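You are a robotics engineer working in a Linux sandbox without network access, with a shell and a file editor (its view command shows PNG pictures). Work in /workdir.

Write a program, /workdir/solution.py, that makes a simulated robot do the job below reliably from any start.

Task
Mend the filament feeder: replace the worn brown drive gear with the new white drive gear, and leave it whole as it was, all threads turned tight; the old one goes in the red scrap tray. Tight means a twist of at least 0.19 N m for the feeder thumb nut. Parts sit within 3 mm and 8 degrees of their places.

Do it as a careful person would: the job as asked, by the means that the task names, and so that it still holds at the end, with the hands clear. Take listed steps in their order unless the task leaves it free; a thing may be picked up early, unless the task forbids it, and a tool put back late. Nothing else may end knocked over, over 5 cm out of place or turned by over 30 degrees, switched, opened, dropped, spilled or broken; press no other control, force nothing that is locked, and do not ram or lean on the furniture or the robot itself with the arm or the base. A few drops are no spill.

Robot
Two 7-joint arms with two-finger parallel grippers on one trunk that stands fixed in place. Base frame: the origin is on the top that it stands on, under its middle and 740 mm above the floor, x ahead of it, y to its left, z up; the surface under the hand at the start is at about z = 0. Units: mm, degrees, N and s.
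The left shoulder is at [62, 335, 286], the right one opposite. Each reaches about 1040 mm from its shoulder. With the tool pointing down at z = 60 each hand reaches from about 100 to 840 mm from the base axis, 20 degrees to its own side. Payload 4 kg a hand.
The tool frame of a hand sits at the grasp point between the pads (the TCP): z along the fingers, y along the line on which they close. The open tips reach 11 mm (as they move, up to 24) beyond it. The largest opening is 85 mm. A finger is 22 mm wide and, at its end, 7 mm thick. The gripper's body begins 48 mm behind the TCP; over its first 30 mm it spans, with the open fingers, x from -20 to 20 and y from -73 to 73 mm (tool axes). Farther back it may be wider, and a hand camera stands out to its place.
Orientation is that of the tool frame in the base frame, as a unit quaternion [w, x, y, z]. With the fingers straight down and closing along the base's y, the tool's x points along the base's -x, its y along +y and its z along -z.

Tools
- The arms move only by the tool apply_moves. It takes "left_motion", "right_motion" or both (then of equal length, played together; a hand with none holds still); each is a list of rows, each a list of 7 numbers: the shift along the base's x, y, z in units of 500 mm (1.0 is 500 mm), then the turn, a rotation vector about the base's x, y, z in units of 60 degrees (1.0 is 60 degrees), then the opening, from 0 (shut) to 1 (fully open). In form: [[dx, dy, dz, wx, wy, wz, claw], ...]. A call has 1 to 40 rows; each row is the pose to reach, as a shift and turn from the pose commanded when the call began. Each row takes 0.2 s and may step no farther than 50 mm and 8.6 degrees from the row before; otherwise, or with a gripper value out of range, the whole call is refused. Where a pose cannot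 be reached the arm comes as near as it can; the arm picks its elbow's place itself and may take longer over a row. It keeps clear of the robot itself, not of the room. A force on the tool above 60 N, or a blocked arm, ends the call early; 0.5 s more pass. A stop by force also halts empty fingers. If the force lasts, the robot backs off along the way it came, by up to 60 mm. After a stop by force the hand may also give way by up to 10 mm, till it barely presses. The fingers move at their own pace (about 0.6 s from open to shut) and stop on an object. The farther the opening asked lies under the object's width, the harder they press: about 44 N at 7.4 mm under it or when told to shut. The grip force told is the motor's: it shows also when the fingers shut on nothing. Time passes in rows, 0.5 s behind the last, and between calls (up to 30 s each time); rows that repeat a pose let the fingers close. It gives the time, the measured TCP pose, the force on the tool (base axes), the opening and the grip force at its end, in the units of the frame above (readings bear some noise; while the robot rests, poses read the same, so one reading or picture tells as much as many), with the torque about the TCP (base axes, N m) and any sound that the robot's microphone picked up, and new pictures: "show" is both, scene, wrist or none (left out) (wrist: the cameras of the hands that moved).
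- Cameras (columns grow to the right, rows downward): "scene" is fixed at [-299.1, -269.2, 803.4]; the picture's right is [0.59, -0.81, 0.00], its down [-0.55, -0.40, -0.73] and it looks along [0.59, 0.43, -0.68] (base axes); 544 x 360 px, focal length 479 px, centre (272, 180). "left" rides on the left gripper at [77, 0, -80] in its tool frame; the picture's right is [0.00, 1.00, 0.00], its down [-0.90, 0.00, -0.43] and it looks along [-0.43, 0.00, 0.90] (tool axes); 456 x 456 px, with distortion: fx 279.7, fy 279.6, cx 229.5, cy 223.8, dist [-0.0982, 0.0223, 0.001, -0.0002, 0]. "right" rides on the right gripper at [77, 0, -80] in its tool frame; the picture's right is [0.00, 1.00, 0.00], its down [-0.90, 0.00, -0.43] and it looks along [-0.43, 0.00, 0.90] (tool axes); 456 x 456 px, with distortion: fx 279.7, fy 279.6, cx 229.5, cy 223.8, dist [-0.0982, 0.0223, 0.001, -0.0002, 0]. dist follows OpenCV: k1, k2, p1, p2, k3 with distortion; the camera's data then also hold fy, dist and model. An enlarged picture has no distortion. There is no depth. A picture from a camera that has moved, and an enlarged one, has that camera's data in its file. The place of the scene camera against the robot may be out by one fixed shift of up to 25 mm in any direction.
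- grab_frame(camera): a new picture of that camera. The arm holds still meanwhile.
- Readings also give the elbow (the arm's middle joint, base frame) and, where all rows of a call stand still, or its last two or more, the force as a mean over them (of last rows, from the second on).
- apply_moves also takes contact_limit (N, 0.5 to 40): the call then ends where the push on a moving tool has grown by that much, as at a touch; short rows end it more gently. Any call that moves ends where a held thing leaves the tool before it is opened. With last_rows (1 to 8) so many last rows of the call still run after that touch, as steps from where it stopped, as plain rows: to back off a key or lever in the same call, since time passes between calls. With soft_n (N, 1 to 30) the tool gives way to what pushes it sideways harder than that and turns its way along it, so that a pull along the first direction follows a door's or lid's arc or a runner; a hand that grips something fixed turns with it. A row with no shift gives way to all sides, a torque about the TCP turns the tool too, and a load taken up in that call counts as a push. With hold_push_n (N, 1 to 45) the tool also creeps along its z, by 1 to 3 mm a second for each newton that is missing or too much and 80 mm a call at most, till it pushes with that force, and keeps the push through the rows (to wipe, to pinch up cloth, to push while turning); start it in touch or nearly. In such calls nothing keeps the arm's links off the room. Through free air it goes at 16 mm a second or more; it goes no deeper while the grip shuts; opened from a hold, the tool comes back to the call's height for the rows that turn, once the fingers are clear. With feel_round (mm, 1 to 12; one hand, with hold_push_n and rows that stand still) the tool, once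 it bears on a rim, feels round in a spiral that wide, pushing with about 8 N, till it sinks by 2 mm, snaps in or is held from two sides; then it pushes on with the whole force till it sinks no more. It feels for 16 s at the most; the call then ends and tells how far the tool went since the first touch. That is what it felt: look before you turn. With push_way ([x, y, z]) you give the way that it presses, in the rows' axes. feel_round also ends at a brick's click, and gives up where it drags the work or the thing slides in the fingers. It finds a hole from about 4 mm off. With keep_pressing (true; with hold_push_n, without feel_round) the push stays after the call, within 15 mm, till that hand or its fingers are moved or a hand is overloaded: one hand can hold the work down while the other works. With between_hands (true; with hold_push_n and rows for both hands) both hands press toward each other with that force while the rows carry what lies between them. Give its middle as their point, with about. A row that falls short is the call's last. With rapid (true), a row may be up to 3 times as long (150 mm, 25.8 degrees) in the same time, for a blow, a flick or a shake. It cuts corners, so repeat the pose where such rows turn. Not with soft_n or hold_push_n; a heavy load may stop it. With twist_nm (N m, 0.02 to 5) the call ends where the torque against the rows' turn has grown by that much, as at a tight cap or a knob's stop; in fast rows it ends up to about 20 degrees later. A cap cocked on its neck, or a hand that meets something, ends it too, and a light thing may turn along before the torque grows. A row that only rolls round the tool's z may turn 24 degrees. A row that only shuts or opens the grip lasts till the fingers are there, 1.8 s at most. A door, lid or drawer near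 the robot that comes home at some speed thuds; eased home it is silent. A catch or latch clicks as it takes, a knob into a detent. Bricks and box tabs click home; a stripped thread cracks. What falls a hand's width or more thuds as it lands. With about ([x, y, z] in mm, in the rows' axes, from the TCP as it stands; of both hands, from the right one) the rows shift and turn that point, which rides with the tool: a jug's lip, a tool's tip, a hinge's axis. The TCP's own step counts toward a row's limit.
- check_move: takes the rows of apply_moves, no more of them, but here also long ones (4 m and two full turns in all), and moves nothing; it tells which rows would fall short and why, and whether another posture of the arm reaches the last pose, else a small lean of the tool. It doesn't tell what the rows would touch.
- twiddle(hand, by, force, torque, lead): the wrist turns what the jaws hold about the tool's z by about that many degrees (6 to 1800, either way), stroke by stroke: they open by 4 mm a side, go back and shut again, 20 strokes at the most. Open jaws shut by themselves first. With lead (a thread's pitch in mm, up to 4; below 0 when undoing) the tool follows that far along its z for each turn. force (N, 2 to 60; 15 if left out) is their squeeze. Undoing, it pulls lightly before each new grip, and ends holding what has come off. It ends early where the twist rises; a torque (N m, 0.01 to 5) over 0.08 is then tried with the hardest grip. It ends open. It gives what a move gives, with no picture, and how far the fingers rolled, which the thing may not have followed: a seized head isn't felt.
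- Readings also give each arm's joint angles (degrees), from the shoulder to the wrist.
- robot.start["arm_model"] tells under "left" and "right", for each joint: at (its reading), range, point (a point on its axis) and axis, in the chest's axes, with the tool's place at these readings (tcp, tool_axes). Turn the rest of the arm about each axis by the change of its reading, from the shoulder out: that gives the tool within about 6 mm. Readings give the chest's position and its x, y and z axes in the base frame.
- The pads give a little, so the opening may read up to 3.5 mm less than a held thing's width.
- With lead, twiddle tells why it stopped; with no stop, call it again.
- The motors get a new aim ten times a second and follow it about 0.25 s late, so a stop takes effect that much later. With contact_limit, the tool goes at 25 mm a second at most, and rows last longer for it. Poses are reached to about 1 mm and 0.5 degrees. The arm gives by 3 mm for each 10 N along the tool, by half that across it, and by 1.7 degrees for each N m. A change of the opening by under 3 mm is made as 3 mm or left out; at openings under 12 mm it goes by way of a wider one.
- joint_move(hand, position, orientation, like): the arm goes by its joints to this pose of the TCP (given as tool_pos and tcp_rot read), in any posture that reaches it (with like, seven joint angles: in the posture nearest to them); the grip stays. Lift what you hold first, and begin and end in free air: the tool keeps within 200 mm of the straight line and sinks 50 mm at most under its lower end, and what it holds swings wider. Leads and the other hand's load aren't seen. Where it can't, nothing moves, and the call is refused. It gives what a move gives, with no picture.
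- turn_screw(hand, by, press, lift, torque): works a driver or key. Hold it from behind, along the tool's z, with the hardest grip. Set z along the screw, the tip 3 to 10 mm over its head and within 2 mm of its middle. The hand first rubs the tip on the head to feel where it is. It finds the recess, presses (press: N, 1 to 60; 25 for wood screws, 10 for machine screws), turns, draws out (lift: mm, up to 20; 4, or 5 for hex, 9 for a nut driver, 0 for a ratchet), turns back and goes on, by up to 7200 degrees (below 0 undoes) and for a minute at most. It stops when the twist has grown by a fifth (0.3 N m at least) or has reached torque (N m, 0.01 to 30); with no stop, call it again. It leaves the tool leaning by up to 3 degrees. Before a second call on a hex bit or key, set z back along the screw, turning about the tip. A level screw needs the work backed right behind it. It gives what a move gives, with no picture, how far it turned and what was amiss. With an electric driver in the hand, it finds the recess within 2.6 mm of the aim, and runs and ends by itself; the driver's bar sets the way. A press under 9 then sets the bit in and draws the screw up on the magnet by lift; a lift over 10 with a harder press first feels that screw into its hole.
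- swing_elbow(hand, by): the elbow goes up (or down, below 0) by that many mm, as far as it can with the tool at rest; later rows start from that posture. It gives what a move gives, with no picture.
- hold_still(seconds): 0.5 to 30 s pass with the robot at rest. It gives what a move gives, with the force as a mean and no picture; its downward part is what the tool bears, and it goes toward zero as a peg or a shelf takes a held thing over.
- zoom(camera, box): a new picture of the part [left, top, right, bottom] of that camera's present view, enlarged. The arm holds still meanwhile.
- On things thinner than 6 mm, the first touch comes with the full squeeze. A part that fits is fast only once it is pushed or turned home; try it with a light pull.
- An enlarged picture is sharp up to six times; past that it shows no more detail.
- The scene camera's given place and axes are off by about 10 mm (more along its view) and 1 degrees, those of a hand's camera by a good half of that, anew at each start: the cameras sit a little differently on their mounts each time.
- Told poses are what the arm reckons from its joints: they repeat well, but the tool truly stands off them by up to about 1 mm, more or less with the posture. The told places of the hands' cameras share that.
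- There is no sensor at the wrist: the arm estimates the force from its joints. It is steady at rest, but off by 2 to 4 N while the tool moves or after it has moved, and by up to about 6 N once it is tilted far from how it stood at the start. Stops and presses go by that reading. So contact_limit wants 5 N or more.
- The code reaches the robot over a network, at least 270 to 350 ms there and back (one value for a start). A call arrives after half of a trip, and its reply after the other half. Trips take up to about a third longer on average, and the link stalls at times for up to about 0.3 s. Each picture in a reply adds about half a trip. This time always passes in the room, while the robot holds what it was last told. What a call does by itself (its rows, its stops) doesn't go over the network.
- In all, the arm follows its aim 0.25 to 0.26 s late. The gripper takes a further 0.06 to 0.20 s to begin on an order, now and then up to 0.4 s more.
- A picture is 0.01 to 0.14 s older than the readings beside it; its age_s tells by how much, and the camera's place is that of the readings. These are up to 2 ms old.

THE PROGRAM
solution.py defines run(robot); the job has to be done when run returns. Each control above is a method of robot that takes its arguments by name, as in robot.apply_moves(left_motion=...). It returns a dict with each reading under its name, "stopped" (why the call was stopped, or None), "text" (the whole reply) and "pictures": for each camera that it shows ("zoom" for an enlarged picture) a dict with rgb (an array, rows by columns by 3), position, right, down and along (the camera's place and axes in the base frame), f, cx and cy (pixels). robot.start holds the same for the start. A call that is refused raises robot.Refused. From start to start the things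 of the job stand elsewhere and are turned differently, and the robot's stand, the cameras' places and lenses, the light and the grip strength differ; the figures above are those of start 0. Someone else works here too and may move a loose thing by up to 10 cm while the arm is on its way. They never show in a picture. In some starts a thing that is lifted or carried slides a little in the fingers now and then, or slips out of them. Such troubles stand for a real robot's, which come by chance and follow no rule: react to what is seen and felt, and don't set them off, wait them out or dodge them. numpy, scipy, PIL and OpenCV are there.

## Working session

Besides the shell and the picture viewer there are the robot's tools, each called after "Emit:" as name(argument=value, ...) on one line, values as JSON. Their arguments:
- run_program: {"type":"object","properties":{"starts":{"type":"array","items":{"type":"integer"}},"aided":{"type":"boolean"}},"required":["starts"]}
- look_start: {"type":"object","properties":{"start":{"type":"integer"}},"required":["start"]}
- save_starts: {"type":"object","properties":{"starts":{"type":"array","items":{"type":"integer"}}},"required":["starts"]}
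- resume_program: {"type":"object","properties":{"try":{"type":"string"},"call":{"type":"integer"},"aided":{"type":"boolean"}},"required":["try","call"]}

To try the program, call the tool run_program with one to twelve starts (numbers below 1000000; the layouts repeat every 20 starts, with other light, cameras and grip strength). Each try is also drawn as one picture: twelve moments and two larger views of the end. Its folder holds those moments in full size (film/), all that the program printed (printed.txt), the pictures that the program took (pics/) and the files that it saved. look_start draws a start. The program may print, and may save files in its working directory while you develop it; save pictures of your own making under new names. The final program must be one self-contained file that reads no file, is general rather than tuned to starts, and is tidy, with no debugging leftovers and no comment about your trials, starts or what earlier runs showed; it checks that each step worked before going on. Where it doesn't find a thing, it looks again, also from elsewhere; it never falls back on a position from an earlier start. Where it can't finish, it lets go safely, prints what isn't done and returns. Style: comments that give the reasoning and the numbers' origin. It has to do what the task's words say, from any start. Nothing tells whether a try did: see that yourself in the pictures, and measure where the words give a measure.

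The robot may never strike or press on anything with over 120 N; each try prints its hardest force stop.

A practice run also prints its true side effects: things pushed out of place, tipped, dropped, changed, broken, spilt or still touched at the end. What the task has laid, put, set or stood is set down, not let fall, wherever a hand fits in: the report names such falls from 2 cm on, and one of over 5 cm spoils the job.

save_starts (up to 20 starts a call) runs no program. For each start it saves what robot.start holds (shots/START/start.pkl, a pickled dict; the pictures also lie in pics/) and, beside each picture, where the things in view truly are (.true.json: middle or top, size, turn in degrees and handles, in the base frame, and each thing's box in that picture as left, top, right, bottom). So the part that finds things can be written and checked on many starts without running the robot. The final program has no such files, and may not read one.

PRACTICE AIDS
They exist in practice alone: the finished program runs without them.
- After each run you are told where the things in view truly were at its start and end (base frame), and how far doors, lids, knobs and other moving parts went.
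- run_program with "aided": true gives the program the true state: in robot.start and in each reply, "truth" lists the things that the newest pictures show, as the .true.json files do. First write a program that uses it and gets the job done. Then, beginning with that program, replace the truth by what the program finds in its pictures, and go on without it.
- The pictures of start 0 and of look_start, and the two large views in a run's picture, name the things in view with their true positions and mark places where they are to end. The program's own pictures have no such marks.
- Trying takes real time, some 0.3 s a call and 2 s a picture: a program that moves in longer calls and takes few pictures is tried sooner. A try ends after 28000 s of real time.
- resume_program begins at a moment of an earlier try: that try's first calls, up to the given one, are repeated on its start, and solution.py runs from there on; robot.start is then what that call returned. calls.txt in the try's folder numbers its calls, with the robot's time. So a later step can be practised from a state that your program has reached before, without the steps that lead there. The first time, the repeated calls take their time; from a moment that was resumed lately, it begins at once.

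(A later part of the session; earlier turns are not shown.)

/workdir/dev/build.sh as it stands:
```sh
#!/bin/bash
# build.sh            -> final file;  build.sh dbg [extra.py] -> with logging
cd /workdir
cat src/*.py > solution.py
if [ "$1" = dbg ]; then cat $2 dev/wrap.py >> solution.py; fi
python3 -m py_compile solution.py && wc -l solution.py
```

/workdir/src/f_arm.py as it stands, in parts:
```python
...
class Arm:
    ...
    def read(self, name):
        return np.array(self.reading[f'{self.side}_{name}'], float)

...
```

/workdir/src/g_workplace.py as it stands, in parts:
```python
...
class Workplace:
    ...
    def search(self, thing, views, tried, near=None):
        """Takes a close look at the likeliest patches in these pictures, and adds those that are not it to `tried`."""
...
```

Emit:
run_program(starts=[41616,312,313,314,315,316,317,318,319,320,321,324])

```text
start 41616: the program ran to its end; ended at 1596 s after 603 calls; force stops 1, the hardest at 60 N; side effects: none; picture: runs/040_start41616/film.png
truly, at the start (base frame, mm): new white drive gear middle [92.0, -124.0, 16.0], turned -34.0 degrees; orange gear cover middle [235.0, 50.0, 80.0], turned -90.0 degrees; feeder thumb nut middle [235.0, 122.0, 86.0], turned -90.0 degrees; feeder thumb nut middle [235.0, -22.0, 86.0], turned -90.0 degrees; yellow feed wheel middle [235.0, 70.0, 94.0], turned -90.0 degrees; worn brown drive gear middle [235.0, 30.0, 50.0], turned -90.0 degrees; red scrap tray inside top [350.0, -350.0, 4.0], turned -90.0 degrees; leaflet middle [578.0, 128.0, 133.0], turned -92.0 degrees; gear peg middle [230.0, -150.0, 9.0], turned -90.0 degrees; red scrap tray middle [350.0, -350.0, 14.0], turned -90.0 degrees
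truly, at the end (base frame, mm): new white drive gear middle [235.0, 30.0, 50.0], turned -30.0 degrees; orange gear cover middle [235.0, 50.0, 80.0], turned -90.0 degrees; feeder thumb nut middle [235.0, 122.0, 86.0], turned -171.0 degrees; feeder thumb nut middle [235.0, -22.0, 86.0], turned 78.0 degrees; yellow feed wheel middle [235.0, 70.0, 94.0], turned -92.0 degrees; worn brown drive gear middle [351.0, -351.0, 20.0], turned -87.0 degrees; red scrap tray inside top [350.0, -350.0, 4.0], turned -90.0 degrees; red scrap tray middle [350.0, -350.0, 14.0], turned -90.0 degrees; gear peg middle [230.0, -150.0, 9.0], turned -90.0 degrees
The feeder is mended and the old gear is in the scrap tray.

start 312: the program ran to its end; ended at 1545 s after 533 calls; force stops 0; side effects: none; picture: runs/040_start312/film.png
truly, at the start (base frame, mm): new white drive gear middle [75.0, 191.0, 16.0], turned 67.0 degrees; orange gear cover middle [185.0, 150.0, 80.0], turned -90.0 degrees; feeder thumb nut middle [185.0, 222.0, 86.0], turned -90.0 degrees; feeder thumb nut middle [185.0, 78.0, 86.0], turned -90.0 degrees; yellow feed wheel middle [185.0, 170.0, 94.0], turned -90.0 degrees; worn brown drive gear middle [185.0, 130.0, 50.0], turned -90.0 degrees; red scrap tray inside top [300.0, -250.0, 4.0], turned -90.0 degrees; leaflet middle [489.0, 179.0, 133.0], turned -98.0 degrees; gear peg middle [180.0, -50.0, 9.0], turned -90.0 degrees; red scrap tray middle [300.0, -250.0, 14.0], turned -90.0 degrees
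truly, at the end (base frame, mm): new white drive gear middle [185.0, 130.0, 50.0], turned 127.0 degrees; orange gear cover middle [185.0, 150.0, 80.0], turned -90.0 degrees; feeder thumb nut middle [185.0, 222.0, 86.0], turned -121.0 degrees; feeder thumb nut middle [185.0, 78.0, 86.0], turned 70.0 degrees; yellow feed wheel middle [185.0, 170.0, 94.0], turned -91.0 degrees; worn brown drive gear middle [300.0, -250.0, 20.0], turned -90.0 degrees; red scrap tray inside top [300.0, -250.0, 4.0], turned -90.0 degrees; red scrap tray middle [300.0, -250.0, 14.0], turned -90.0 degrees; gear peg middle [180.0, -50.0, 9.0], turned -90.0 degrees
The feeder is mended and the old gear is in the scrap tray.

start 313: the program ran to its end; ended at 1521 s after 556 calls; force stops 0; side effects: none; picture: runs/040_start313/film.png
truly, at the start (base frame, mm): new white drive gear middle [107.0, 72.0, 16.0], turned -142.0 degrees; orange gear cover middle [235.0, 150.0, 80.0], turned -90.0 degrees; feeder thumb nut middle [235.0, 222.0, 86.0], turned -90.0 degrees; feeder thumb nut middle [235.0, 78.0, 86.0], turned -90.0 degrees; yellow feed wheel middle [235.0, 170.0, 94.0], turned -90.0 degrees; worn brown drive gear middle [235.0, 130.0, 50.0], turned -90.0 degrees; red scrap tray inside top [350.0, -250.0, 4.0], turned -90.0 degrees; leaflet middle [576.0, 273.0, 133.0], turned -83.0 degrees; gear peg middle [230.0, -50.0, 9.0], turned -90.0 degrees; red scrap tray middle [350.0, -250.0, 14.0], turned -90.0 degrees
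truly, at the end (base frame, mm): new white drive gear middle [235.0, 129.0, 50.0], turned -82.0 degrees; orange gear cover middle [235.0, 150.0, 80.0], turned -90.0 degrees; feeder thumb nut middle [235.0, 222.0, 86.0], turned -115.0 degrees; feeder thumb nut middle [235.0, 78.0, 86.0], turned 77.0 degrees; yellow feed wheel middle [235.0, 170.0, 94.0], turned -90.0 degrees; worn brown drive gear middle [350.0, -250.0, 20.0], turned -88.0 degrees; red scrap tray inside top [350.0, -250.0, 4.0], turned -90.0 degrees; red scrap tray middle [350.0, -250.0, 14.0], turned -90.0 degrees; gear peg middle [230.0, -50.0, 9.0], turned -90.0 degrees
The feeder is mended and the old gear is in the scrap tray.

start 314: the program ran to its end; ended at 1503 s after 527 calls; force stops 0; side effects: none; picture: runs/040_start314/film.png
truly, at the start (base frame, mm): new white drive gear middle [136.0, -32.0, 16.0], turned -20.0 degrees; orange gear cover middle [235.0, 150.0, 80.0], turned -90.0 degrees; feeder thumb nut middle [235.0, 222.0, 86.0], turned -90.0 degrees; feeder thumb nut middle [235.0, 78.0, 86.0], turned -90.0 degrees; yellow feed wheel middle [235.0, 170.0, 94.0], turned -90.0 degrees; worn brown drive gear middle [235.0, 130.0, 50.0], turned -90.0 degrees; red scrap tray inside top [350.0, -250.0, 4.0], turned -90.0 degrees; leaflet middle [619.0, 182.0, 133.0], turned -86.0 degrees; gear peg middle [230.0, -50.0, 9.0], turned -90.0 degrees
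truly, at the end (base frame, mm): new white drive gear middle [235.0, 130.0, 50.0], turned -20.0 degrees; orange gear cover middle [235.0, 150.0, 80.0], turned -90.0 degrees; feeder thumb nut middle [235.0, 222.0, 86.0], turned -116.0 degrees; feeder thumb nut middle [235.0, 78.0, 86.0], turned 73.0 degrees; yellow feed wheel middle [235.0, 170.0, 94.0], turned -90.0 degrees; worn brown drive gear middle [350.0, -249.0, 20.0], turned -88.0 degrees; red scrap tray inside top [350.0, -250.0, 4.0], turned -90.0 degrees; red scrap tray middle [350.0, -250.0, 14.0], turned -90.0 degrees; gear peg middle [230.0, -50.0, 9.0], turned -90.0 degrees
The feeder is mended and the old gear is in the scrap tray.

start 315: the program ran to its end; ended at 1478 s after 519 calls; force stops 0; side effects: none; picture: runs/040_start315/film.png
truly, at the start (base frame, mm): new white drive gear middle [85.0, 112.0, 16.0], turned 77.0 degrees; orange gear cover middle [185.0, 200.0, 80.0], turned -90.0 degrees; feeder thumb nut middle [185.0, 272.0, 86.0], turned -90.0 degrees; feeder thumb nut middle [185.0, 128.0, 86.0], turned -90.0 degrees; yellow feed wheel middle [185.0, 220.0, 94.0], turned -90.0 degrees; worn brown drive gear middle [185.0, 180.0, 50.0], turned -90.0 degrees; red scrap tray inside top [300.0, -200.0, 4.0], turned -90.0 degrees; leaflet middle [486.0, 123.0, 133.0], turned -81.0 degrees; gear peg middle [180.0, 0.0, 9.0], turned -90.0 degrees; red scrap tray middle [300.0, -200.0, 14.0], turned -90.0 degrees
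truly, at the end (base frame, mm): new white drive gear middle [185.0, 180.0, 50.0], turned 77.0 degrees; orange gear cover middle [186.0, 200.0, 80.0], turned -90.0 degrees; feeder thumb nut middle [185.0, 272.0, 86.0], turned -111.0 degrees; feeder thumb nut middle [185.0, 128.0, 86.0], turned 63.0 degrees; yellow feed wheel middle [185.0, 220.0, 94.0], turned -101.0 degrees; worn brown drive gear middle [301.0, -200.0, 20.0], turned -90.0 degrees; red scrap tray inside top [300.0, -200.0, 4.0], turned -90.0 degrees; red scrap tray middle [300.0, -200.0, 14.0], turned -90.0 degrees; gear peg middle [180.0, 0.0, 9.0], turned -90.0 degrees
The feeder is mended and the old gear is in the scrap tray.

start 316: the program ran to its end; ended at 1564 s after 574 calls; force stops 0; side effects: none; picture: runs/040_start316/film.png
truly, at the start (base frame, mm): new white drive gear middle [92.0, -124.0, 16.0], turned -34.0 degrees; orange gear cover middle [235.0, 50.0, 80.0], turned -90.0 degrees; feeder thumb nut middle [235.0, 122.0, 86.0], turned -90.0 degrees; feeder thumb nut middle [235.0, -22.0, 86.0], turned -90.0 degrees; yellow feed wheel middle [235.0, 70.0, 94.0], turned -90.0 degrees; worn brown drive gear middle [235.0, 30.0, 50.0], turned -90.0 degrees; red scrap tray inside top [350.0, -350.0, 4.0], turned -90.0 degrees; leaflet middle [578.0, 128.0, 133.0], turned -92.0 degrees; red scrap tray middle [350.0, -350.0, 14.0], turned -90.0 degrees; gear peg middle [230.0, -150.0, 9.0], turned -90.0 degrees
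truly, at the end (base frame, mm): orange gear cover middle [235.0, 50.0, 80.0], turned -90.0 degrees; feeder thumb nut middle [235.0, 122.0, 86.0], turned 34.0 degrees; feeder thumb nut middle [235.0, -22.0, 86.0], turned 73.0 degrees; yellow feed wheel middle [235.0, 70.0, 94.0], turned -91.0 degrees; worn brown drive gear middle [350.0, -350.0, 20.0], turned -90.0 degrees; red scrap tray inside top [350.0, -350.0, 4.0], turned -90.0 degrees; red scrap tray middle [350.0, -350.0, 14.0], turned -90.0 degrees; gear peg middle [230.0, -150.0, 9.0], turned -90.0 degrees
The feeder is mended and the old gear is in the scrap tray.

start 317: the program ran to its end; ended at 1545 s after 526 calls; force stops 0; side effects: none; picture: runs/040_start317/film.png
truly, at the start (base frame, mm): new white drive gear middle [277.0, 30.0, 16.0], turned 103.0 degrees; orange gear cover middle [185.0, 200.0, 80.0], turned -90.0 degrees; feeder thumb nut middle [185.0, 272.0, 86.0], turned -90.0 degrees; feeder thumb nut middle [185.0, 128.0, 86.0], turned -90.0 degrees; yellow feed wheel middle [185.0, 220.0, 94.0], turned -90.0 degrees; worn brown drive gear middle [185.0, 180.0, 50.0], turned -90.0 degrees; red scrap tray inside top [300.0, -200.0, 4.0], turned -90.0 degrees; leaflet middle [463.0, 156.0, 133.0], turned -80.0 degrees; gear peg middle [180.0, 0.0, 9.0], turned -90.0 degrees; red scrap tray middle [300.0, -200.0, 14.0], turned -90.0 degrees
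truly, at the end (base frame, mm): new white drive gear middle [185.0, 180.0, 50.0], turned 103.0 degrees; orange gear cover middle [185.0, 200.0, 80.0], turned -91.0 degrees; feeder thumb nut middle [185.0, 272.0, 86.0], turned -115.0 degrees; feeder thumb nut middle [185.0, 128.0, 86.0], turned 64.0 degrees; yellow feed wheel middle [185.0, 220.0, 94.0], turned -91.0 degrees; worn brown drive gear middle [301.0, -200.0, 20.0], turned -90.0 degrees; red scrap tray inside top [300.0, -200.0, 4.0], turned -90.0 degrees; red scrap tray middle [300.0, -200.0, 14.0], turned -90.0 degrees; gear peg middle [180.0, 0.0, 9.0], turned -90.0 degrees
The feeder is mended and the old gear is in the scrap tray.

start 318: the program ran to its end; ended at 1495 s after 520 calls; force stops 0; side effects: none; picture: runs/040_start318/film.png
truly, at the start (base frame, mm): steel pinion middle [185.0, 70.0, 46.0], turned -72.0 degrees; new white drive gear middle [257.0, -182.0, 16.0], turned 87.0 degrees; orange gear cover middle [185.0, 50.0, 80.0], turned -90.0 degrees; feeder thumb nut middle [185.0, 122.0, 86.0], turned -90.0 degrees; feeder thumb nut middle [185.0, -22.0, 86.0], turned -90.0 degrees; yellow feed wheel middle [185.0, 70.0, 94.0], turned -90.0 degrees; worn brown drive gear middle [185.0, 30.0, 50.0], turned -90.0 degrees; red scrap tray inside top [300.0, -350.0, 4.0], turned -90.0 degrees; leaflet middle [524.0, -56.0, 133.0], turned -78.0 degrees; red scrap tray middle [300.0, -350.0, 14.0], turned -90.0 degrees; gear peg middle [180.0, -150.0, 9.0], turned -90.0 degrees
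truly, at the end (base frame, mm): steel pinion middle [185.0, 70.0, 46.0], turned -69.0 degrees; new white drive gear middle [185.0, 29.0, 50.0], turned 87.0 degrees; orange gear cover middle [185.0, 50.0, 80.0], turned -90.0 degrees; feeder thumb nut middle [185.0, 122.0, 86.0], turned 63.0 degrees; feeder thumb nut middle [185.0, -22.0, 86.0], turned 72.0 degrees; yellow feed wheel middle [185.0, 70.0, 94.0], turned -90.0 degrees; worn brown drive gear middle [300.0, -350.0, 20.0], turned -91.0 degrees; red scrap tray inside top [300.0, -350.0, 4.0], turned -90.0 degrees; red scrap tray middle [300.0, -350.0, 14.0], turned -90.0 degrees; gear peg middle [180.0, -150.0, 9.0], turned -90.0 degrees
The feeder is mended and the old gear is in the scrap tray.

start 319: the program ran to its end; ended at 1586 s after 549 calls; force stops 0; side effects: none; picture: runs/040_start319/film.png
truly, at the start (base frame, mm): new white drive gear middle [314.0, 74.0, 16.0], turned -106.0 degrees; orange gear cover middle [185.0, 150.0, 80.0], turned -90.0 degrees; feeder thumb nut middle [185.0, 222.0, 86.0], turned -90.0 degrees; feeder thumb nut middle [185.0, 78.0, 86.0], turned -90.0 degrees; yellow feed wheel middle [185.0, 170.0, 94.0], turned -90.0 degrees; worn brown drive gear middle [185.0, 130.0, 50.0], turned -90.0 degrees; red scrap tray inside top [300.0, -250.0, 4.0], turned -90.0 degrees; leaflet middle [583.0, 186.0, 133.0], turned -97.0 degrees; gear peg middle [180.0, -50.0, 9.0], turned -90.0 degrees; red scrap tray middle [300.0, -250.0, 14.0], turned -90.0 degrees
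truly, at the end (base frame, mm): new white drive gear middle [185.0, 130.0, 50.0], turned -105.0 degrees; orange gear cover middle [185.0, 150.0, 80.0], turned -90.0 degrees; feeder thumb nut middle [185.0, 222.0, 86.0], turned -113.0 degrees; feeder thumb nut middle [185.0, 78.0, 86.0], turned 75.0 degrees; yellow feed wheel middle [185.0, 170.0, 94.0], turned -90.0 degrees; worn brown drive gear middle [301.0, -250.0, 20.0], turned -90.0 degrees; red scrap tray inside top [300.0, -250.0, 4.0], turned -90.0 degrees; red scrap tray middle [300.0, -250.0, 14.0], turned -90.0 degrees; gear peg middle [180.0, -50.0, 9.0], turned -90.0 degrees
The feeder is mended and the old gear is in the scrap tray.

start 320: the program ran to its end; ended at 1559 s after 529 calls; force stops 0; side effects: none; picture: runs/040_start320/film.png
truly, at the start (base frame, mm): new white drive gear middle [273.0, 76.0, 16.0], turned 160.0 degrees; orange gear cover middle [185.0, 200.0, 80.0], turned -90.0 degrees; feeder thumb nut middle [185.0, 272.0, 86.0], turned -90.0 degrees; feeder thumb nut middle [185.0, 128.0, 86.0], turned -90.0 degrees; yellow feed wheel middle [185.0, 220.0, 94.0], turned -90.0 degrees; worn brown drive gear middle [185.0, 180.0, 50.0], turned -90.0 degrees; red scrap tray inside top [300.0, -200.0, 4.0], turned -90.0 degrees; leaflet middle [496.0, 242.0, 133.0], turned -100.0 degrees; gear peg middle [180.0, 0.0, 9.0], turned -90.0 degrees
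truly, at the end (base frame, mm): new white drive gear middle [185.0, 180.0, 50.0], turned 160.0 degrees; orange gear cover middle [185.0, 200.0, 80.0], turned -90.0 degrees; feeder thumb nut middle [185.0, 272.0, 86.0], turned 64.0 degrees; feeder thumb nut middle [185.0, 128.0, 86.0], turned 82.0 degrees; yellow feed wheel middle [185.0, 220.0, 94.0], turned -91.0 degrees; worn brown drive gear middle [300.0, -201.0, 20.0], turned -90.0 degrees; red scrap tray inside top [300.0, -200.0, 4.0], turned -90.0 degrees; red scrap tray middle [300.0, -200.0, 14.0], turned -90.0 degrees; gear peg middle [180.0, 0.0, 9.0], turned -90.0 degrees
The feeder is mended and the old gear is in the scrap tray.

start 321: the program ran to its end; ended at 1632 s after 548 calls; force stops 0; side effects: none; picture: runs/040_start321/film.png
truly, at the start (base frame, mm): new white drive gear middle [304.0, 44.0, 16.0], turned -86.0 degrees; orange gear cover middle [185.0, 200.0, 80.0], turned -90.0 degrees; feeder thumb nut middle [185.0, 272.0, 86.0], turned -90.0 degrees; feeder thumb nut middle [185.0, 128.0, 86.0], turned -90.0 degrees; yellow feed wheel middle [185.0, 220.0, 94.0], turned -90.0 degrees; worn brown drive gear middle [185.0, 180.0, 50.0], turned -90.0 degrees; red scrap tray inside top [300.0, -200.0, 4.0], turned -90.0 degrees; leaflet middle [504.0, 150.0, 133.0], turned -97.0 degrees; gear peg middle [180.0, 0.0, 9.0], turned -90.0 degrees; red scrap tray middle [300.0, -200.0, 14.0], turned -90.0 degrees
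truly, at the end (base frame, mm): new white drive gear middle [185.0, 180.0, 50.0], turned -86.0 degrees; orange gear cover middle [186.0, 200.0, 80.0], turned -90.0 degrees; feeder thumb nut middle [185.0, 272.0, 86.0], turned 63.0 degrees; feeder thumb nut middle [185.0, 128.0, 86.0], turned 81.0 degrees; yellow feed wheel middle [185.0, 220.0, 94.0], turned -91.0 degrees; worn brown drive gear middle [301.0, -199.0, 20.0], turned -90.0 degrees; red scrap tray inside top [300.0, -200.0, 4.0], turned -90.0 degrees; red scrap tray middle [300.0, -200.0, 14.0], turned -90.0 degrees; gear peg middle [180.0, 0.0, 9.0], turned -90.0 degrees
The feeder is mended and the old gear is in the scrap tray.

start 324: the program ran to its end; ended at 1506 s after 562 calls; force stops 0; side effects: none; picture: runs/040_start324/film.png
truly, at the start (base frame, mm): new white drive gear middle [100.0, -126.0, 16.0], turned -144.0 degrees; orange gear cover middle [235.0, 50.0, 80.0], turned -90.0 degrees; feeder thumb nut middle [235.0, 122.0, 86.0], turned -90.0 degrees; feeder thumb nut middle [235.0, -22.0, 86.0], turned -90.0 degrees; yellow feed wheel middle [235.0, 70.0, 94.0], turned -90.0 degrees; worn brown drive gear middle [235.0, 30.0, 50.0], turned -90.0 degrees; red scrap tray inside top [350.0, -350.0, 4.0], turned -90.0 degrees; leaflet middle [630.0, -62.0, 133.0], turned -93.0 degrees; red scrap tray middle [350.0, -350.0, 14.0], turned -90.0 degrees; gear peg middle [230.0, -150.0, 9.0], turned -90.0 degrees
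truly, at the end (base frame, mm): new white drive gear middle [235.0, 30.0, 50.0], turned -141.0 degrees; orange gear cover middle [236.0, 50.0, 80.0], turned -90.0 degrees; feeder thumb nut middle [235.0, 122.0, 86.0], turned 59.0 degrees; feeder thumb nut middle [235.0, -22.0, 86.0], turned 76.0 degrees; yellow feed wheel middle [235.0, 70.0, 94.0], turned -90.0 degrees; worn brown drive gear middle [351.0, -350.0, 20.0], turned -92.0 degrees; red scrap tray inside top [350.0, -350.0, 4.0], turned -90.0 degrees; red scrap tray middle [350.0, -350.0, 14.0], turned -90.0 degrees; gear peg middle [230.0, -150.0, 9.0], turned -90.0 degrees
The feeder is mended and the old gear is in the scrap tray.
```

```bash
cd /workdir; for s in 41616 316 324; do echo == $s; cat runs/040_start$s/printed.txt; grep -n "twiddle\|joint_move\|swing" runs/040_start$s/calls.txt | cut -d: -f2 | tr '\n' ';'; echo; done; head -3 runs/040_start41616/calls.txt; grep -v "apply_moves$\|check_move$\|zoom$\|hold_still$\|grab_frame$\|twiddle$" runs/040_start41616/calls.txt; cat dev/resume.py; cat dev/torque.py
```

```text
== 41616
The feeder is mended and the old gear is in the scrap tray.
74 91.8 s swing_elbow;76 97.8 s joint_move;111 216.8 s twiddle;116 289.6 s twiddle;121 359.4 s twiddle;125 364.2 s swing_elbow;148 470.9 s twiddle;153 543.5 s twiddle;160 600.3 s twiddle;164 604.6 s swing_elbow;289 768.6 s swing_elbow;424 996.8 s twiddle;430 1063.5 s twiddle;437 1121.6 s twiddle;442 1139.4 s twiddle;447 1156.8 s twiddle;479 1258.8 s twiddle;484 1334.5 s twiddle;490 1388.8 s twiddle;495 1402.7 s twiddle;501 1426.1 s twiddle;506 1442.6 s twiddle;511 1459.9 s twiddle;516 1480.4 s twiddle;
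== 316
The feeder is mended and the old gear is in the scrap tray.
3 7.9 s swing_elbow;10 15.2 s swing_elbow;14 20.5 s swing_elbow;76 95.2 s swing_elbow;78 101.2 s joint_move;114 223.9 s twiddle;119 296.4 s twiddle;124 366.5 s twiddle;128 371.5 s swing_elbow;151 470.6 s twiddle;156 543.2 s twiddle;161 613.6 s twiddle;165 618.2 s swing_elbow;292 784.6 s swing_elbow;442 1041.3 s twiddle;447 1105.7 s twiddle;452 1161.8 s twiddle;457 1180.3 s twiddle;463 1195.5 s twiddle;498 1305.4 s twiddle;503 1381.7 s twiddle;508 1448.7 s twiddle;513 1468.1 s twiddle;518 1489.6 s twiddle;
== 324
The feeder is mended and the old gear is in the scrap tray.
5 9.2 s swing_elbow;15 21.4 s swing_elbow;67 86.8 s swing_elbow;75 96.5 s swing_elbow;111 210.1 s twiddle;116 284.0 s twiddle;121 354.3 s twiddle;125 358.6 s swing_elbow;148 465.4 s twiddle;153 537.9 s twiddle;158 592.7 s twiddle;162 597.1 s swing_elbow;258 733.1 s swing_elbow;432 1012.2 s twiddle;437 1076.6 s twiddle;442 1132.4 s twiddle;447 1150.2 s twiddle;452 1173.1 s twiddle;487 1279.4 s twiddle;492 1354.8 s twiddle;497 1398.3 s twiddle;502 1416.9 s twiddle;507 1434.2 s twiddle;
1 1.3 s apply_moves
2 6.2 s apply_moves
3 6.5 s check_move
74 91.8 s swing_elbow
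76 97.8 s joint_move
125 364.2 s swing_elbow
164 604.6 s swing_elbow
289 768.6 s swing_elbow
import sys, pickle, zlib, base64, subprocess
run, k = sys.argv[1], int(sys.argv[2])
b = pickle.load(open(f'/workdir/runs/{run}/states.pkl', 'rb'))[k]
st = pickle.loads(b); st['cam'][0]['rgb'] = st['cam'][0]['rgb'] * 0
m = pickle.load(open('/workdir/shots/0/start.pkl', 'rb'))['arm_model']
open('/tmp/extra.py', 'w').write('_RESUME = %r\n_FOOT = %r\n' % (base64.b64encode(zlib.compress(pickle.dumps(st))), {s: list(m[s]['point'][0]) for s in m if s in ('left', 'right')}) + (open(sys.argv[3]).read() if len(sys.argv) > 3 else ''))
subprocess.run(['/workdir/dev/build.sh', 'dbg', '/tmp/extra.py']); print('resume at call', st['n'])

# ---- dev only: twist against the nut's true turn ----
def _yaw(self, nut):
    self.camera.whole()
    T = [t for t in _S['truth'] if 'nut' in t['name']]
    return min(T, key=lambda t: gap(np.array(t['centre']), nut.position))['yaw']
def _curve(self, nut):
    arm = self.arm
    self.locate(nut); self.reach_round(nut); self.grip(nut); self.held = None
    self.turn_nut(nut, by=-120, force=15, lead=-PITCH)
    self.screw_on(nut); Y = _yaw(self, nut)
    self.turn_nut(nut, by=-36, force=15, lead=-PITCH)
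    arm.set_fingers(0); out = []
    for k in range(26):
        T = []
        for j in range(8):
            arm.play([[0, 0, 0, 0, 0, -0.25 / 60, 0.0]]); T.append(float(arm.read('wrist_torque')[2]))
        out.append((round(wrap(Y - _yaw(self, nut))), round(float(np.mean(T)), 2)))
    L('CURVE', 'grip %.0f' % arm.read('grasp_force'), 'final', Y, out)
    arm.set_fingers(45); self.see_mounted(nut, approach=False); arm.rise(150)
_steps0 = Job.steps
def _steps1(self):
    S = _steps0(self)
    return S[:1] + [('torque', lambda n: _curve(self, n), (self.nuts[1],))] + S[1:]
Job.steps = _steps1
```

View /workdir/runs/040_start41616/film.png

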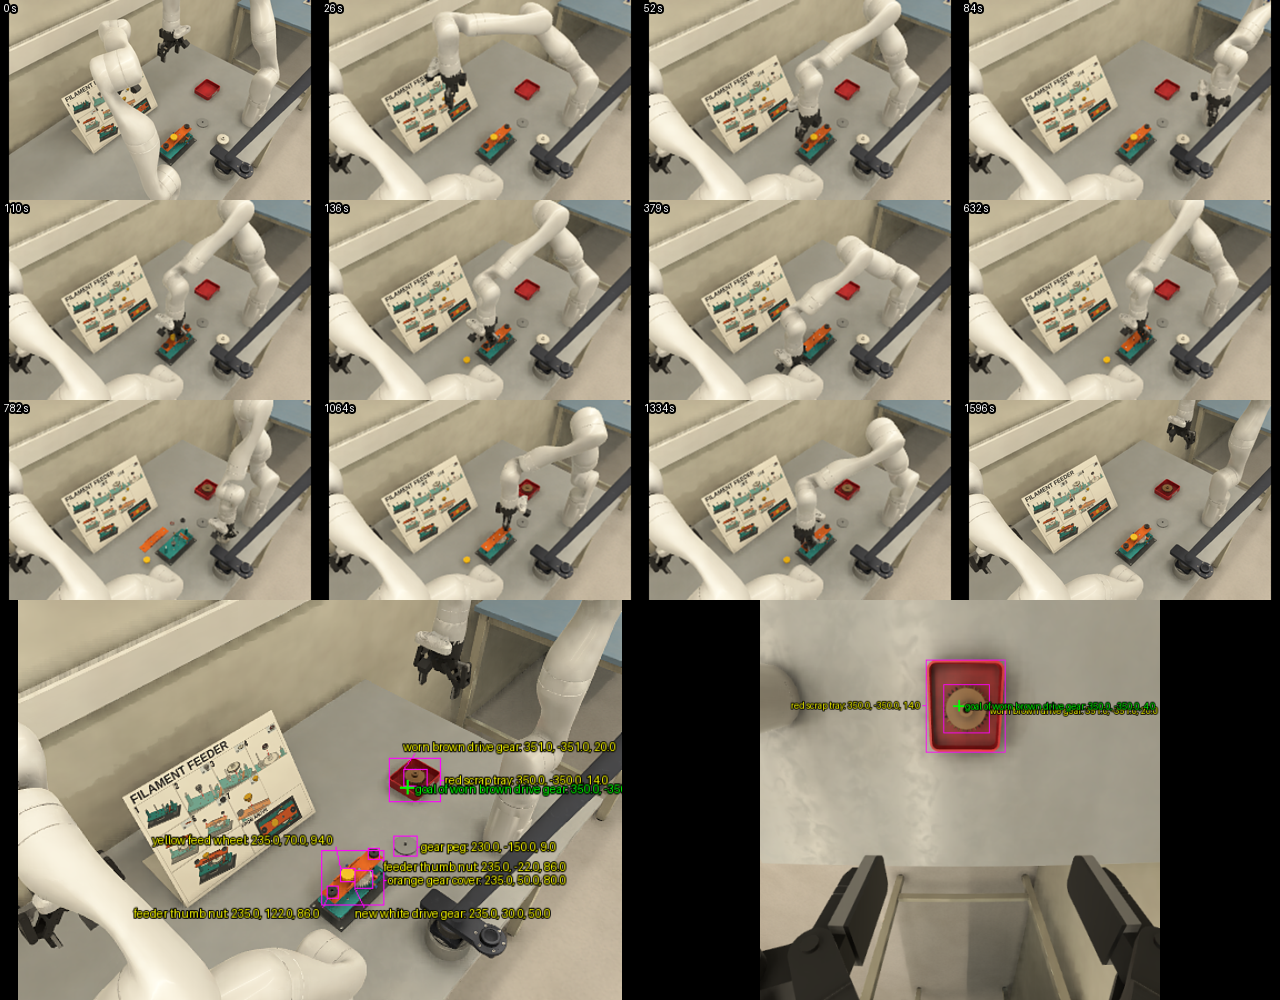

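```bash
cd /workdir && cat dev/wrap.py
```

```text
# ---- development logging only (never part of the final file) ----
import pickle as _pk, traceback as _tb, functools as _ft
_log = open('log.txt', 'w'); _S = {'depth': 0, 'truth': {}, 'robot': None, 'clock': 0, 'n': 0, 'pics': []}
def L(*a):
    _log.write('%7.1f c%03d ' % (_S['clock'], _S['n']) + '  ' * _S['depth'] + ' '.join(str(x) for x in a) + '\n'); _log.flush()
def _f(x):
    if isinstance(x, Thing): return x.name
    if isinstance(x, np.ndarray): return str(np.round(x, 2).tolist()) if x.size <= 6 else 'R(h%.1f t%.1f)' % (heading(x[:, 0]), tilt(x)) if x.shape == (3, 3) else '..'
    if isinstance(x, (float, np.floating)): return '%.2f' % x
    if isinstance(x, tuple): return '(' + ' '.join(_f(y) for y in x) + ')'
    if isinstance(x, (int, str, bool, np.bool_, type(None))): return str(x)
    return '.'
class _Spy:
    def __init__(s, r): s._r = r; s.start = r.start; s.Refused = r.Refused
    def __getattr__(s, name):
        def call(**kw):
            r = getattr(s._r, name)(**kw); _S['n'] += 1
            _S['clock'] = r.get('clock', _S['clock'])
            if 'truth' in r and r.get('pictures'): _S['truth'] = r['truth']
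            if r.get('pictures'): _S['pics'].append((_S['n'], {k: {a: b for a, b in p.items()} for k, p in r['pictures'].items()}, r.get('truth')))
            extra = [l for l in r['text'].split('\n') if l.startswith(('heard', 'stopped', 'fingers rolled'))]
            if name == 'check_move' and 'every row' not in r['text']: L('check:', r['text'][:160].replace('\n', ' '))
            if name in ('swing_elbow',): L(name, r.get('right_tool_pos'), r.get('right_joint angles'))
            if name == 'twiddle' or extra or 'hold_push_n' in kw:
                L(name, {k: v for k, v in kw.items() if 'motion' not in k}, r.get('right_tool_pos'), 'w', r.get('right_gripper_width'), 'F', r.get('right_ft_force'), 'T', r.get('right_wrist_torque'), [e[:110] for e in extra if 'as much as was asked' not in e] or 'touch')
            return r
        return call
_KEY = {'feed wheel': 'wheel', 'gear cover': 'cover', 'thrust bearing': 'bearing', 'brown drive gear': 'brown', 'white drive gear': 'white', 'scrap tray': 'scrap'}
def _true(thing):
    k = _KEY.get(thing.name, 'nut')
    return ' TRUE ' + str([(t['centre'], t['yaw'], t.get('tilt')) for t in _S['truth'] if k in t['name'] and 'centre' in t]) if _S['truth'] else ''
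def _trace(cls, name, after=None, quiet=False):
    f = getattr(cls, name)
    @_ft.wraps(f)
    def g(self, *a, **k):
        if not quiet: L(name, *[_f(x) for x in a]); _S['depth'] += 1
        try: r = f(self, *a, **k)
        except Trouble as t:
            if not getattr(t, 'said', 0): L('TROUBLE', t); t.said = 1
            raise
        finally:
            if not quiet: _S['depth'] -= 1
        if after: L('=', name, after(self, r, *a))
        return r
    setattr(cls, name, g)
_fit = fit_pose
def fit_pose(shape, views, *a, **k):
    r = _fit(shape, views, *a, **k); _S['match'] = r[0]; _S.setdefault('matches', []).append(round(r[0], 2)); return r
def _ms():
    m = _S.get('matches'); _S['matches'] = []; return str(m)
for _n in ('take_off', 'put_on', 'scrap', 'get_ready', 'free_hand', 'locate', 'search', 'lift', 'press', 'survey', 'set_down', 'ease_bearing', 'see_lying'): _trace(Job, _n)
_trace(Job, 'calibrate', lambda s, r: '%s mount %s feeder %s %.2f' % (r, _f(s.camera.mount), _f(s.feeder_place), s.feeder_heading), True)
_any = any_pose
def any_pose(shape, colour, views, near):
    import time; t = time.time(); r = _any(shape, colour, views, near); L('any_pose %.1fs near %s' % (time.time() - t, _f(near)))
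    _S.setdefault('any', []).append((_S['n'], [k for k, v in globals().items() if v is shape][0], [(v.picture, v.mount.copy()) for v in views], near, _S['truth'])); return r
_trace(Job, 'accept', lambda s, r, t, v, m, p, R: '%s %s m%.2f mid %s %s' % (r, t.name, m, _f(p + R @ t.shape.middle), _f(R)) + _true(t) + _ms()[:0], True)
def _inhand(s):
    k = _KEY.get(s.held.name, 'nut'); mid = s.held_pose()[0] + s.held_pose()[1] @ s.held.shape.middle
    c = [t for t in _S['truth'] if k in t['name'] and 'centre' in t]
    if not c: return ''
    t = min(c, key=lambda t: np.linalg.norm(np.array(t['centre']) - mid))
    return ' TRUEHOLD %s tilt %s' % (np.round((np.array(t['centre']) - s.arm.position) @ s.arm.rotation, 1).tolist(), t.get('tilt'))
_trace(Job, 'measure_hold', lambda s, r: '%s %s %s mid %s lean %.1f w %.1f F %.0f m0 %.2f' % (r, s.held.name, _ms(), _f(s.hold_position + s.hold_rotation @ s.held.shape.middle), s.hold_lean, s.arm.width, s.arm.read('grasp_force'), s.camera.mount[0]) + _inhand(s), True)
_trace(Job, 'grip', lambda s, r, p: 'post %s' % _f(p.post.place), True)
_trace(Job, 'slide_on', lambda s, r, p: 'foot %s' % _f(s.held_pose()[0]))
_trace(Job, 'travel', lambda s, r, *a: _f(r) + ' J ' + str(s.arm.read('joint angles').round().tolist()), True)
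_acc = Job.accept
def _accept(self, *a):
    r = _acc(self, *a); _S['matches'] = []; return r
Job.accept = _accept
_trace(Camera, 'whole', lambda s, r: '%s %s' % (_f(s.arm.position), s.arm.read('joint angles').round().tolist()), True)
_STATES = {}
_co = Job.carry_out
def _carry(self, step, arguments):
    k = _S['k'] = _S.get('k', -1) + 1
    if _RESUME:
        st = _pk.loads(__import__('zlib').decompress(__import__('base64').b64decode(_RESUME)))
        if k < st['k']: return
        if k == st['k']:
            _S['n'] = st['n']; self.fixed, self.feeder_place, self.feeder_heading, self.camera.mount, self.arm.opening = st['job']
            for t, (d, p) in zip(self.things, st['things']):
                t.__dict__.update(d)
                if p: t.post.__dict__.update(p)
    L('STEP', k)
    _STATES[k] = _pk.dumps({'k': k, 'n': _S['n'], 'cam': ({a: b for a, b in self.camera.data.items()}, self.camera.offset, self.camera.axes),
        'job': (self.fixed, self.feeder_place, self.feeder_heading, self.camera.mount, self.arm.opening),
        'things': [({a: b for a, b in t.__dict__.items() if a in ('position', 'rotation', 'mounted', 'dropped')}, t.post.__dict__ if hasattr(t, 'post') else None) for t in self.things]})
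    return _co(self, step, arguments)
Job.carry_out = _carry
_RESUME = globals().get('_RESUME')
if _RESUME:
    def _cam(self, arm):
        self.arm = arm; self.mount = np.zeros(6)
        self.data, self.offset, self.axes = _pk.loads(__import__('zlib').decompress(__import__('base64').b64decode(_RESUME)))['cam']
    Camera.__init__ = _cam
    def _arm(self, robot, side):
        self.robot, self.side, self.reading, self.opening, self.heard = robot, side, robot.start, WIDEST, ''
        self.foot = np.add(robot.start['chest position'], _FOOT[side])
    Arm.__init__ = _arm
_run = run
def run(robot):
    try:
        _run(_Spy(robot))
    except Exception:
        L(_tb.format_exc()); print(_tb.format_exc()[-100:])
    L('end')
    _pk.dump(_S.get('any', []), open('any.pkl', 'wb'))
    _pk.dump(_STATES, open('states.pkl', 'wb'))
    _pk.dump(_S['pics'], open('pics.pkl', 'wb'))
```

```bash
cd /workdir && ls runs/040_start41616/pics | grep png | tail -32 | tr '\n' ' '; echo; sed -n 470,530p runs/040_start41616/calls.txt | tr '\n' ';'; echo; echo; grep -h "twiddle\|accept.*nut by the wheel" runs/039_start486/log.txt | tail -12 | cut -c1-330; echo; grep -h "twiddle\|accept.*nut by the wheel" runs/029_start196/log.txt | tail -12 | cut -c1-330
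```

```text
446_zoom.png 449_zoom.png 455_zoom.png 464_zoom.png 471_zoom.png 479_zoom.png 484_zoom.png 489_zoom.png 494_zoom.png 498_zoom.png 506_zoom.png 509_zoom.png 514_zoom.png 523_zoom.png 529_zoom.png 535_zoom.png 541_zoom.png 547_zoom.png 552_zoom.png 557_zoom.png 563_zoom.png 571_zoom.png 575_zoom.png 583_zoom.png 586_zoom.png 591_zoom.png 600_zoom.png 616_zoom.png 621_zoom.png 639_zoom.png 643_zoom.png 647_zoom.png 
470 1186.0 s check_move;471 1188.3 s apply_moves;472 1190.0 s apply_moves;473 1191.3 s hold_still;474 1191.6 s zoom;475 1193.3 s apply_moves;476 1194.3 s apply_moves;477 1195.4 s apply_moves;478 1196.8 s apply_moves;479 1258.8 s twiddle;480 1260.2 s apply_moves;481 1261.5 s hold_still;482 1261.9 s zoom;483 1263.2 s apply_moves;484 1334.5 s twiddle;485 1335.9 s apply_moves;486 1337.2 s hold_still;487 1337.5 s zoom;488 1338.8 s apply_moves;489 1339.9 s apply_moves;490 1388.8 s twiddle;491 1390.2 s apply_moves;492 1391.5 s hold_still;493 1391.8 s zoom;494 1393.2 s apply_moves;495 1402.7 s twiddle;496 1404.1 s apply_moves;497 1405.4 s hold_still;498 1405.8 s zoom;499 1407.1 s apply_moves;500 1408.1 s apply_moves;501 1426.1 s twiddle;502 1427.7 s apply_moves;503 1429.0 s hold_still;504 1429.3 s zoom;505 1430.7 s apply_moves;506 1442.6 s twiddle;507 1444.0 s apply_moves;508 1445.3 s hold_still;509 1445.6 s zoom;510 1447.0 s apply_moves;511 1459.9 s twiddle;512 1461.3 s apply_moves;513 1462.6 s hold_still;514 1463.0 s zoom;515 1464.3 s apply_moves;516 1480.4 s twiddle;517 1481.9 s apply_moves;518 1483.2 s hold_still;519 1483.5 s zoom;520 1484.9 s apply_moves;521 1485.9 s apply_moves;522 1486.3 s check_move;523 1487.3 s apply_moves;524 1492.2 s apply_moves;525 1494.9 s apply_moves;526 1496.2 s hold_still;527 1496.5 s zoom;528 1497.2 s check_move;529 1498.5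 s apply_moves;530 1499.8 s hold_still;

 1131.8 c415     = accept True thumb nut by the wheel m0.53 mid [220.29, 310.59, 7.0] R(h116.2 t0.0) TRUE [([221.0, 310.0, 7.0], -102.0, 0), ([235.0, 78.0, 86.0], 74.0, 0)]
 1218.6 c435   twiddle {'hand': 'right', 'by': 900, 'force': 15, 'lead': 1.0, 'torque': 0.3} [234.8, 222.3, 110.5] w 37.1 F [0.1, -0.6, -0.5] T [0.03, 0.1, 0.06] ['fingers rolled: 900.0']
 1221.4 c438   = accept True thumb nut by the wheel m0.72 mid [234.04, 221.8, 90.62] R(h116.7 t0.0) TRUE [([235.0, 222.0, 89.0], 78.0, 0), ([235.0, 78.0, 86.0], 74.0, 0)]
 1297.1 c442   twiddle {'hand': 'right', 'by': 900, 'force': 15, 'lead': 1.0, 'torque': 0.3} [234.3, 222.2, 109.9] w 37.1 F [-1.8, -1.5, 0.0] T [0.07, -0.15, 0.06] ['fingers rolled: 900.0']
 1299.8 c445   = accept True thumb nut by the wheel m0.71 mid [234.04, 221.8, 88.19] R(h115.7 t0.0) TRUE [([235.0, 222.0, 87.0], -103.0, 0), ([235.0, 78.0, 86.0], 74.0, 0)]
 1341.5 c448   twiddle {'hand': 'right', 'by': 900, 'force': 15, 'lead': 1.0, 'torque': 0.3} [233.9, 222.5, 109.2] w 37.1 F [-0.4, -1.0, -1.4] T [0.24, -0.02, 0.08] ['fingers rolled: 352.0', 'stopped: the twist at the wrist rose to the torque asked for']
 1344.3 c451   = accept True thumb nut by the wheel m0.69 mid [234.04, 221.8, 87.06] R(h121.5 t0.0) TRUE [([235.0, 222.0, 86.0], -115.0, 0), ([235.0, 78.0, 86.0], 74.0, 0)]
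 1361.4 c453   twiddle {'hand': 'right', 'by': 90, 'force': 60, 'lead': 1.0, 'torque': 0.45} [233.8, 222.5, 107.9] w 36.4 F [-0.7, -0.3, -0.7] T [0.08, 0.05, 0.08] ['fingers rolled: 27.0', 'stopped: the twist at the wrist rose to the torque asked for']
 1364.1 c456   = accept True thumb nut by the wheel m0.66 mid [234.04, 221.8, 87.0] R(h129.8 t0.0) TRUE [([235.0, 222.0, 86.0], -125.0, 0), ([235.0, 78.0, 86.0], 74.0, 0)]
 1375.0 c458   twiddle {'hand': 'right', 'by': 90, 'force': 60, 'lead': 1.0, 'torque': 0.45} [234.3, 222.7, 107.7] w 37.4 F [0.9, -1.7, -0.5] T [0.2, 0.18, 0.04] ['fingers rolled: 90.0']
 1377.7 c461   = accept True thumb nut by the wheel m0.64 mid [234.04, 221.8, 86.55] R(h145.8 t0.0) TRUE [([235.0, 222.0, 86.0], -127.0, 0), ([235.0, 78.0, 86.0], 74.0, 0)]
 1389.3 c468   = accept True thumb nut by the wheel m0.60 mid [234.04, 221.8, 85.31] R(h145.7 t0.0) TRUE [([235.0, 222.0, 86.0], -127.0, 0), ([235.0, 78.0, 86.0], 74.0, 0)]

 1262.8 c495   = accept True thumb nut by the wheel m0.68 mid [234.74, 121.62, 89.51] R(h106.2 t0.0) TRUE [([235.0, 122.0, 89.0], -76.0, 0), ([235.0, -22.0, 86.0], 79.0, 0)]
 1338.2 c498   twiddle {'hand': 'right', 'by': 900, 'force': 15, 'lead': 1.0, 'torque': 0.3} [234.8, 121.5, 109.6] w 37.7 F [-0.9, -0.3, -2.3] T [0.02, -0.17, 0.07] ['fingers rolled: 900.0']
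 1341.0 c501   = accept True thumb nut by the wheel m0.69 mid [234.74, 121.62, 86.72] R(h105.2 t0.0) TRUE [([235.0, 122.0, 87.0], 103.0, 0), ([235.0, -22.0, 86.0], 79.0, 0)]
 1392.0 c503   twiddle {'hand': 'right', 'by': 900, 'force': 15, 'lead': 1.0, 'torque': 0.3} [234.9, 122.3, 106.3] w 37.7 F [0.7, -0.7, -2.2] T [0.03, 0.1, 0.04] ['fingers rolled: 390.0', 'stopped: the twist at the wrist rose to the torque asked for']
 1394.9 c506   = accept True thumb nut by the wheel m0.70 mid [234.74, 121.62, 85.44] R(h117.9 t0.0) TRUE [([235.0, 122.0, 86.0], 62.0, 0), ([235.0, -22.0, 86.0], 79.0, 0)]
 1405.7 c508   twiddle {'hand': 'right', 'by': 90, 'force': 60, 'lead': 1.0, 'torque': 0.45} [234.1, 122.4, 106.2] w 36.3 F [0.8, 0.0, -3.1] T [-0.07, 0.13, 0.03] ['fingers rolled: 90.0']
 1408.6 c511   = accept True thumb nut by the wheel m0.70 mid [234.74, 121.62, 85.32] R(h132.0 t0.0) TRUE [([235.0, 122.0, 86.0], 58.0, 0), ([235.0, -22.0, 86.0], 79.0, 0)]
 1424.4 c515   twiddle {'hand': 'right', 'by': 900, 'force': 15, 'lead': 1.0, 'torque': 0.3} [235.4, 121.5, 106.4] w 37.7 F [1.6, -1.0, -3.2] T [0.05, 0.14, 0.1] ['fingers rolled: 1.0', 'stopped: the twist at the wrist rose to the torque asked for']
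 1427.4 c518   = accept True thumb nut by the wheel m0.70 mid [234.74, 121.62, 85.47] R(h132.4 t0.0) TRUE [([235.0, 122.0, 86.0], 58.0, 0), ([235.0, -22.0, 86.0], 79.0, 0)]
 1454.2 c520   twiddle {'hand': 'right', 'by': 90, 'force': 60, 'lead': 1.0, 'torque': 0.45} [234.7, 122.0, 107.0] w 36.3 F [1.1, -0.3, 0.3] T [0.12, 0.28, 0.04] ['fingers rolled: 62.0', 'stopped: the twist at the wrist rose to the torque asked for']
 1457.0 c523   = accept True thumb nut by the wheel m0.69 mid [234.74, 121.62, 85.27] R(h131.5 t0.0) TRUE [([235.0, 122.0, 86.0], 57.0, 0), ([235.0, -22.0, 86.0], 79.0, 0)]
 1470.0 c532   = accept True thumb nut by the wheel m0.63 mid [234.74, 121.62, 86.33] R(h131.5 t0.0) TRUE [([235.0, 122.0, 86.0], 57.0, 0), ([235.0, -22.0, 86.0], 79.0, 0)]
```

```bash
cd /workdir && cat > /tmp/t5.py <<'EOF'
import re,glob,numpy as np
# final true yaw of each nut, mod 180, in all logged runs that finished
for f in sorted(glob.glob('runs/0[23]*/log.txt')):
    if int(f[5:8])<28 or f[5:8]=='030': continue
    L=open(f).read().split('\n')
    out=[]
    for end in ('gear','wheel'):
        seq=[]; on=False
        for l in L:
            if 'put_on' in l: on=('nut by the '+end) in l
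            if not on: continue
            if 'twiddle {' in l: seq.append(('T' if "0.45" in l.split('}')[0] else 's')+('!' if 'rose' in l else '-'))
            m=re.search(r'accept True thumb nut by the %s .*?mid \[(.*?)\].*TRUE (.*)'%end,l)
            if m and seq:
                p=np.array(eval(m[1])); T=eval(m[2])
                if T:
                    t=min(T,key=lambda t:np.linalg.norm(np.array(t[0])-p)); seq.append('%d'%(t[1]%180))
        out.append(' '.join(seq))
    print(f[5:-8].ljust(16),out[0][-46:].rjust(46),'|',out[1][-60:])
EOF
python3 /tmp/t5.py
```

```text
028_start166                                                    | 
028_start168             s- 79 s- 28 s! 78 T- 68 s! 68 T- 67 67 | s- 85 s- 53 s! 68 T! 65 65
028_start170             s- 82 s- 79 s! 82 T- 73 s! 73 T- 72 72 | s- 87 s- 85 s! 74 T- 63 s! 62 T- 61 61
028_start171                         s- 87 s- 86 s! 85 T! 79 79 | s- 88 s- 87 s! 74 T! 67 67
028_start172                         s- 91 s- 91 s! 87 T! 82 82 | s- 86 s- 83 s! 76 T! 65 65
028_start173                                                    | 
028_start175                         s- 81 s- 80 s! 80 T! 74 74 | s- 87 s- 86 s! 78 T- 65 s! 65 T- 64 64
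028_start176                                                    | 
028_start178                         s- 87 s- 36 s! 87 T! 80 80 | s- 88 s- 58 s! 58 T! 49 49
028_start179                         s- 77 s- 77 s! 76 T! 68 68 | s- 89 s- 89 s! 80 T! 68 68
028_start181             s- 90 s- 69 s! 91 T- 75 s! 75 T- 74 74 | s- 95 s- 99 s! 71 T! 70 70
028_start184                                                    | 
029_start185             s- 82 s- 31 s! 82 T- 74 s! 75 T- 73 73 | s- 85 s- 83 s! 69 T! 65 65
029_start186             s- 77 s- 77 s! 74 T- 63 s! 63 T! 63 63 | s- 92 s- 94 s! 76 T! 79 79
029_start187                         s- 84 s- 21 s! 82 T! 76 76 | s- 89 s- 90 s! 77 T! 65 65
029_start188                         s- 82 s- 29 s! 80 T! 74 74 | s- 81 s- 79 s! 71 T- 61 s! 66 T! 61 61
029_start189                                                    | 
029_start190                         s- 78 s- 37 s! 76 T! 70 70 | s- 92 s- 93 s! 69 T- 64 s! 64 T- 63 63
029_start191                         s- 87 s- 47 s! 88 T! 79 79 | s- 87 s- 85 s! 74 T! 69 69
029_start192                         s- 80 s- 79 s! 78 T! 71 71 | s- 86 s- 85 s! 78 T! 67 67
029_start193             s- 82 s- 40 s! 81 T- 75 s! 75 T- 74 74 | s- 90 s- 90 s! 70 T! 66 66
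029_start194                         s- 82 s- 80 s! 80 T! 75 75 | s- 82 s- 82 s! 69 T! 62 62
029_start196                         s- 88 s- 27 s! 85 T! 79 79 | s- 104 s- 103 s! 62 T- 58 s! 58 T! 57 57
029_start197                         s- 92 s- 94 s! 86 T! 82 82 | s- 88 s- 87 s! 79 T! 67 67
039_start301                   s- 85 s- 81 s! 86 T! 81 T! 78 78 | s- 77 s- 76 s! 63 T- 54 T! 54 54
039_start40606                 s- 85 s- 84 s! 80 T! 77 T- 74 74 | s- 89 s- 88 s! 78 T- 64 T! 63 63
039_start41212                 s- 84 s- 80 s! 81 T! 78 T! 76 76 | s- 85 s- 82 s! 75 T- 63 T- 62 s! 62 T- 61 T- 59 59
039_start41414                 s- 92 s- 93 s! 89 T- 79 T! 79 79 | s- 92 s- 94 s! 71 T- 66 T! 65 65
039_start41616                                                  | 
039_start432                   s- 80 s- 79 s! 78 T- 70 T! 69 69 | s- 86 s- 85 s! 76 T! 64 T! 63 63
039_start433                   s- 87 s- 87 s! 90 T! 80 T- 76 76 | s- 88 s- 87 s! 76 T! 68 T! 64 64
039_start467017  2 s- 79 s! 81 T- 74 T- 72 s! 72 T- 70 T- 69 69 | s- 91 s- 91 s! 76 T! 70 T- 66 66
039_start483     7 s- 37 s! 76 T- 67 T- 65 s! 64 T- 63 T! 63 63 | s- 84 s- 80 s! 70 T! 64 T! 61 61
039_start486                   s- 83 s- 39 s! 78 T! 75 T! 74 74 | s- 78 s- 77 s! 65 T! 55 T- 53 53
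039_start497                   s- 80 s- 79 s! 83 T- 72 T! 72 72 | s- 94 s- 97 s! 84 T! 72 T! 69 69
039_start499                   s- 88 s- 88 s! 89 T- 76 T! 75 75 | s- 89 s- 89 s! 81 T! 67 T! 67 67
```

```bash
cd /workdir && sed -i 's/(\({a: b for a, b in self.camera.data.items()}\), self.camera.offset, self.camera.axes)/(\1, self.camera.offset, self.camera.axes, self.camera.gains)/; s/self.data, self.offset, self.axes = _pk/self.data, self.offset, self.axes, self.gains = _pk/' dev/wrap.py && sed -i "s/^for _n in ('take_off', 'put_on'/_trace(Arm, 'unflip')\n&/" dev/wrap.py && grep -c gains dev/wrap.py && dev/build.sh dbg
```

```text
2
1998 solution.py
```

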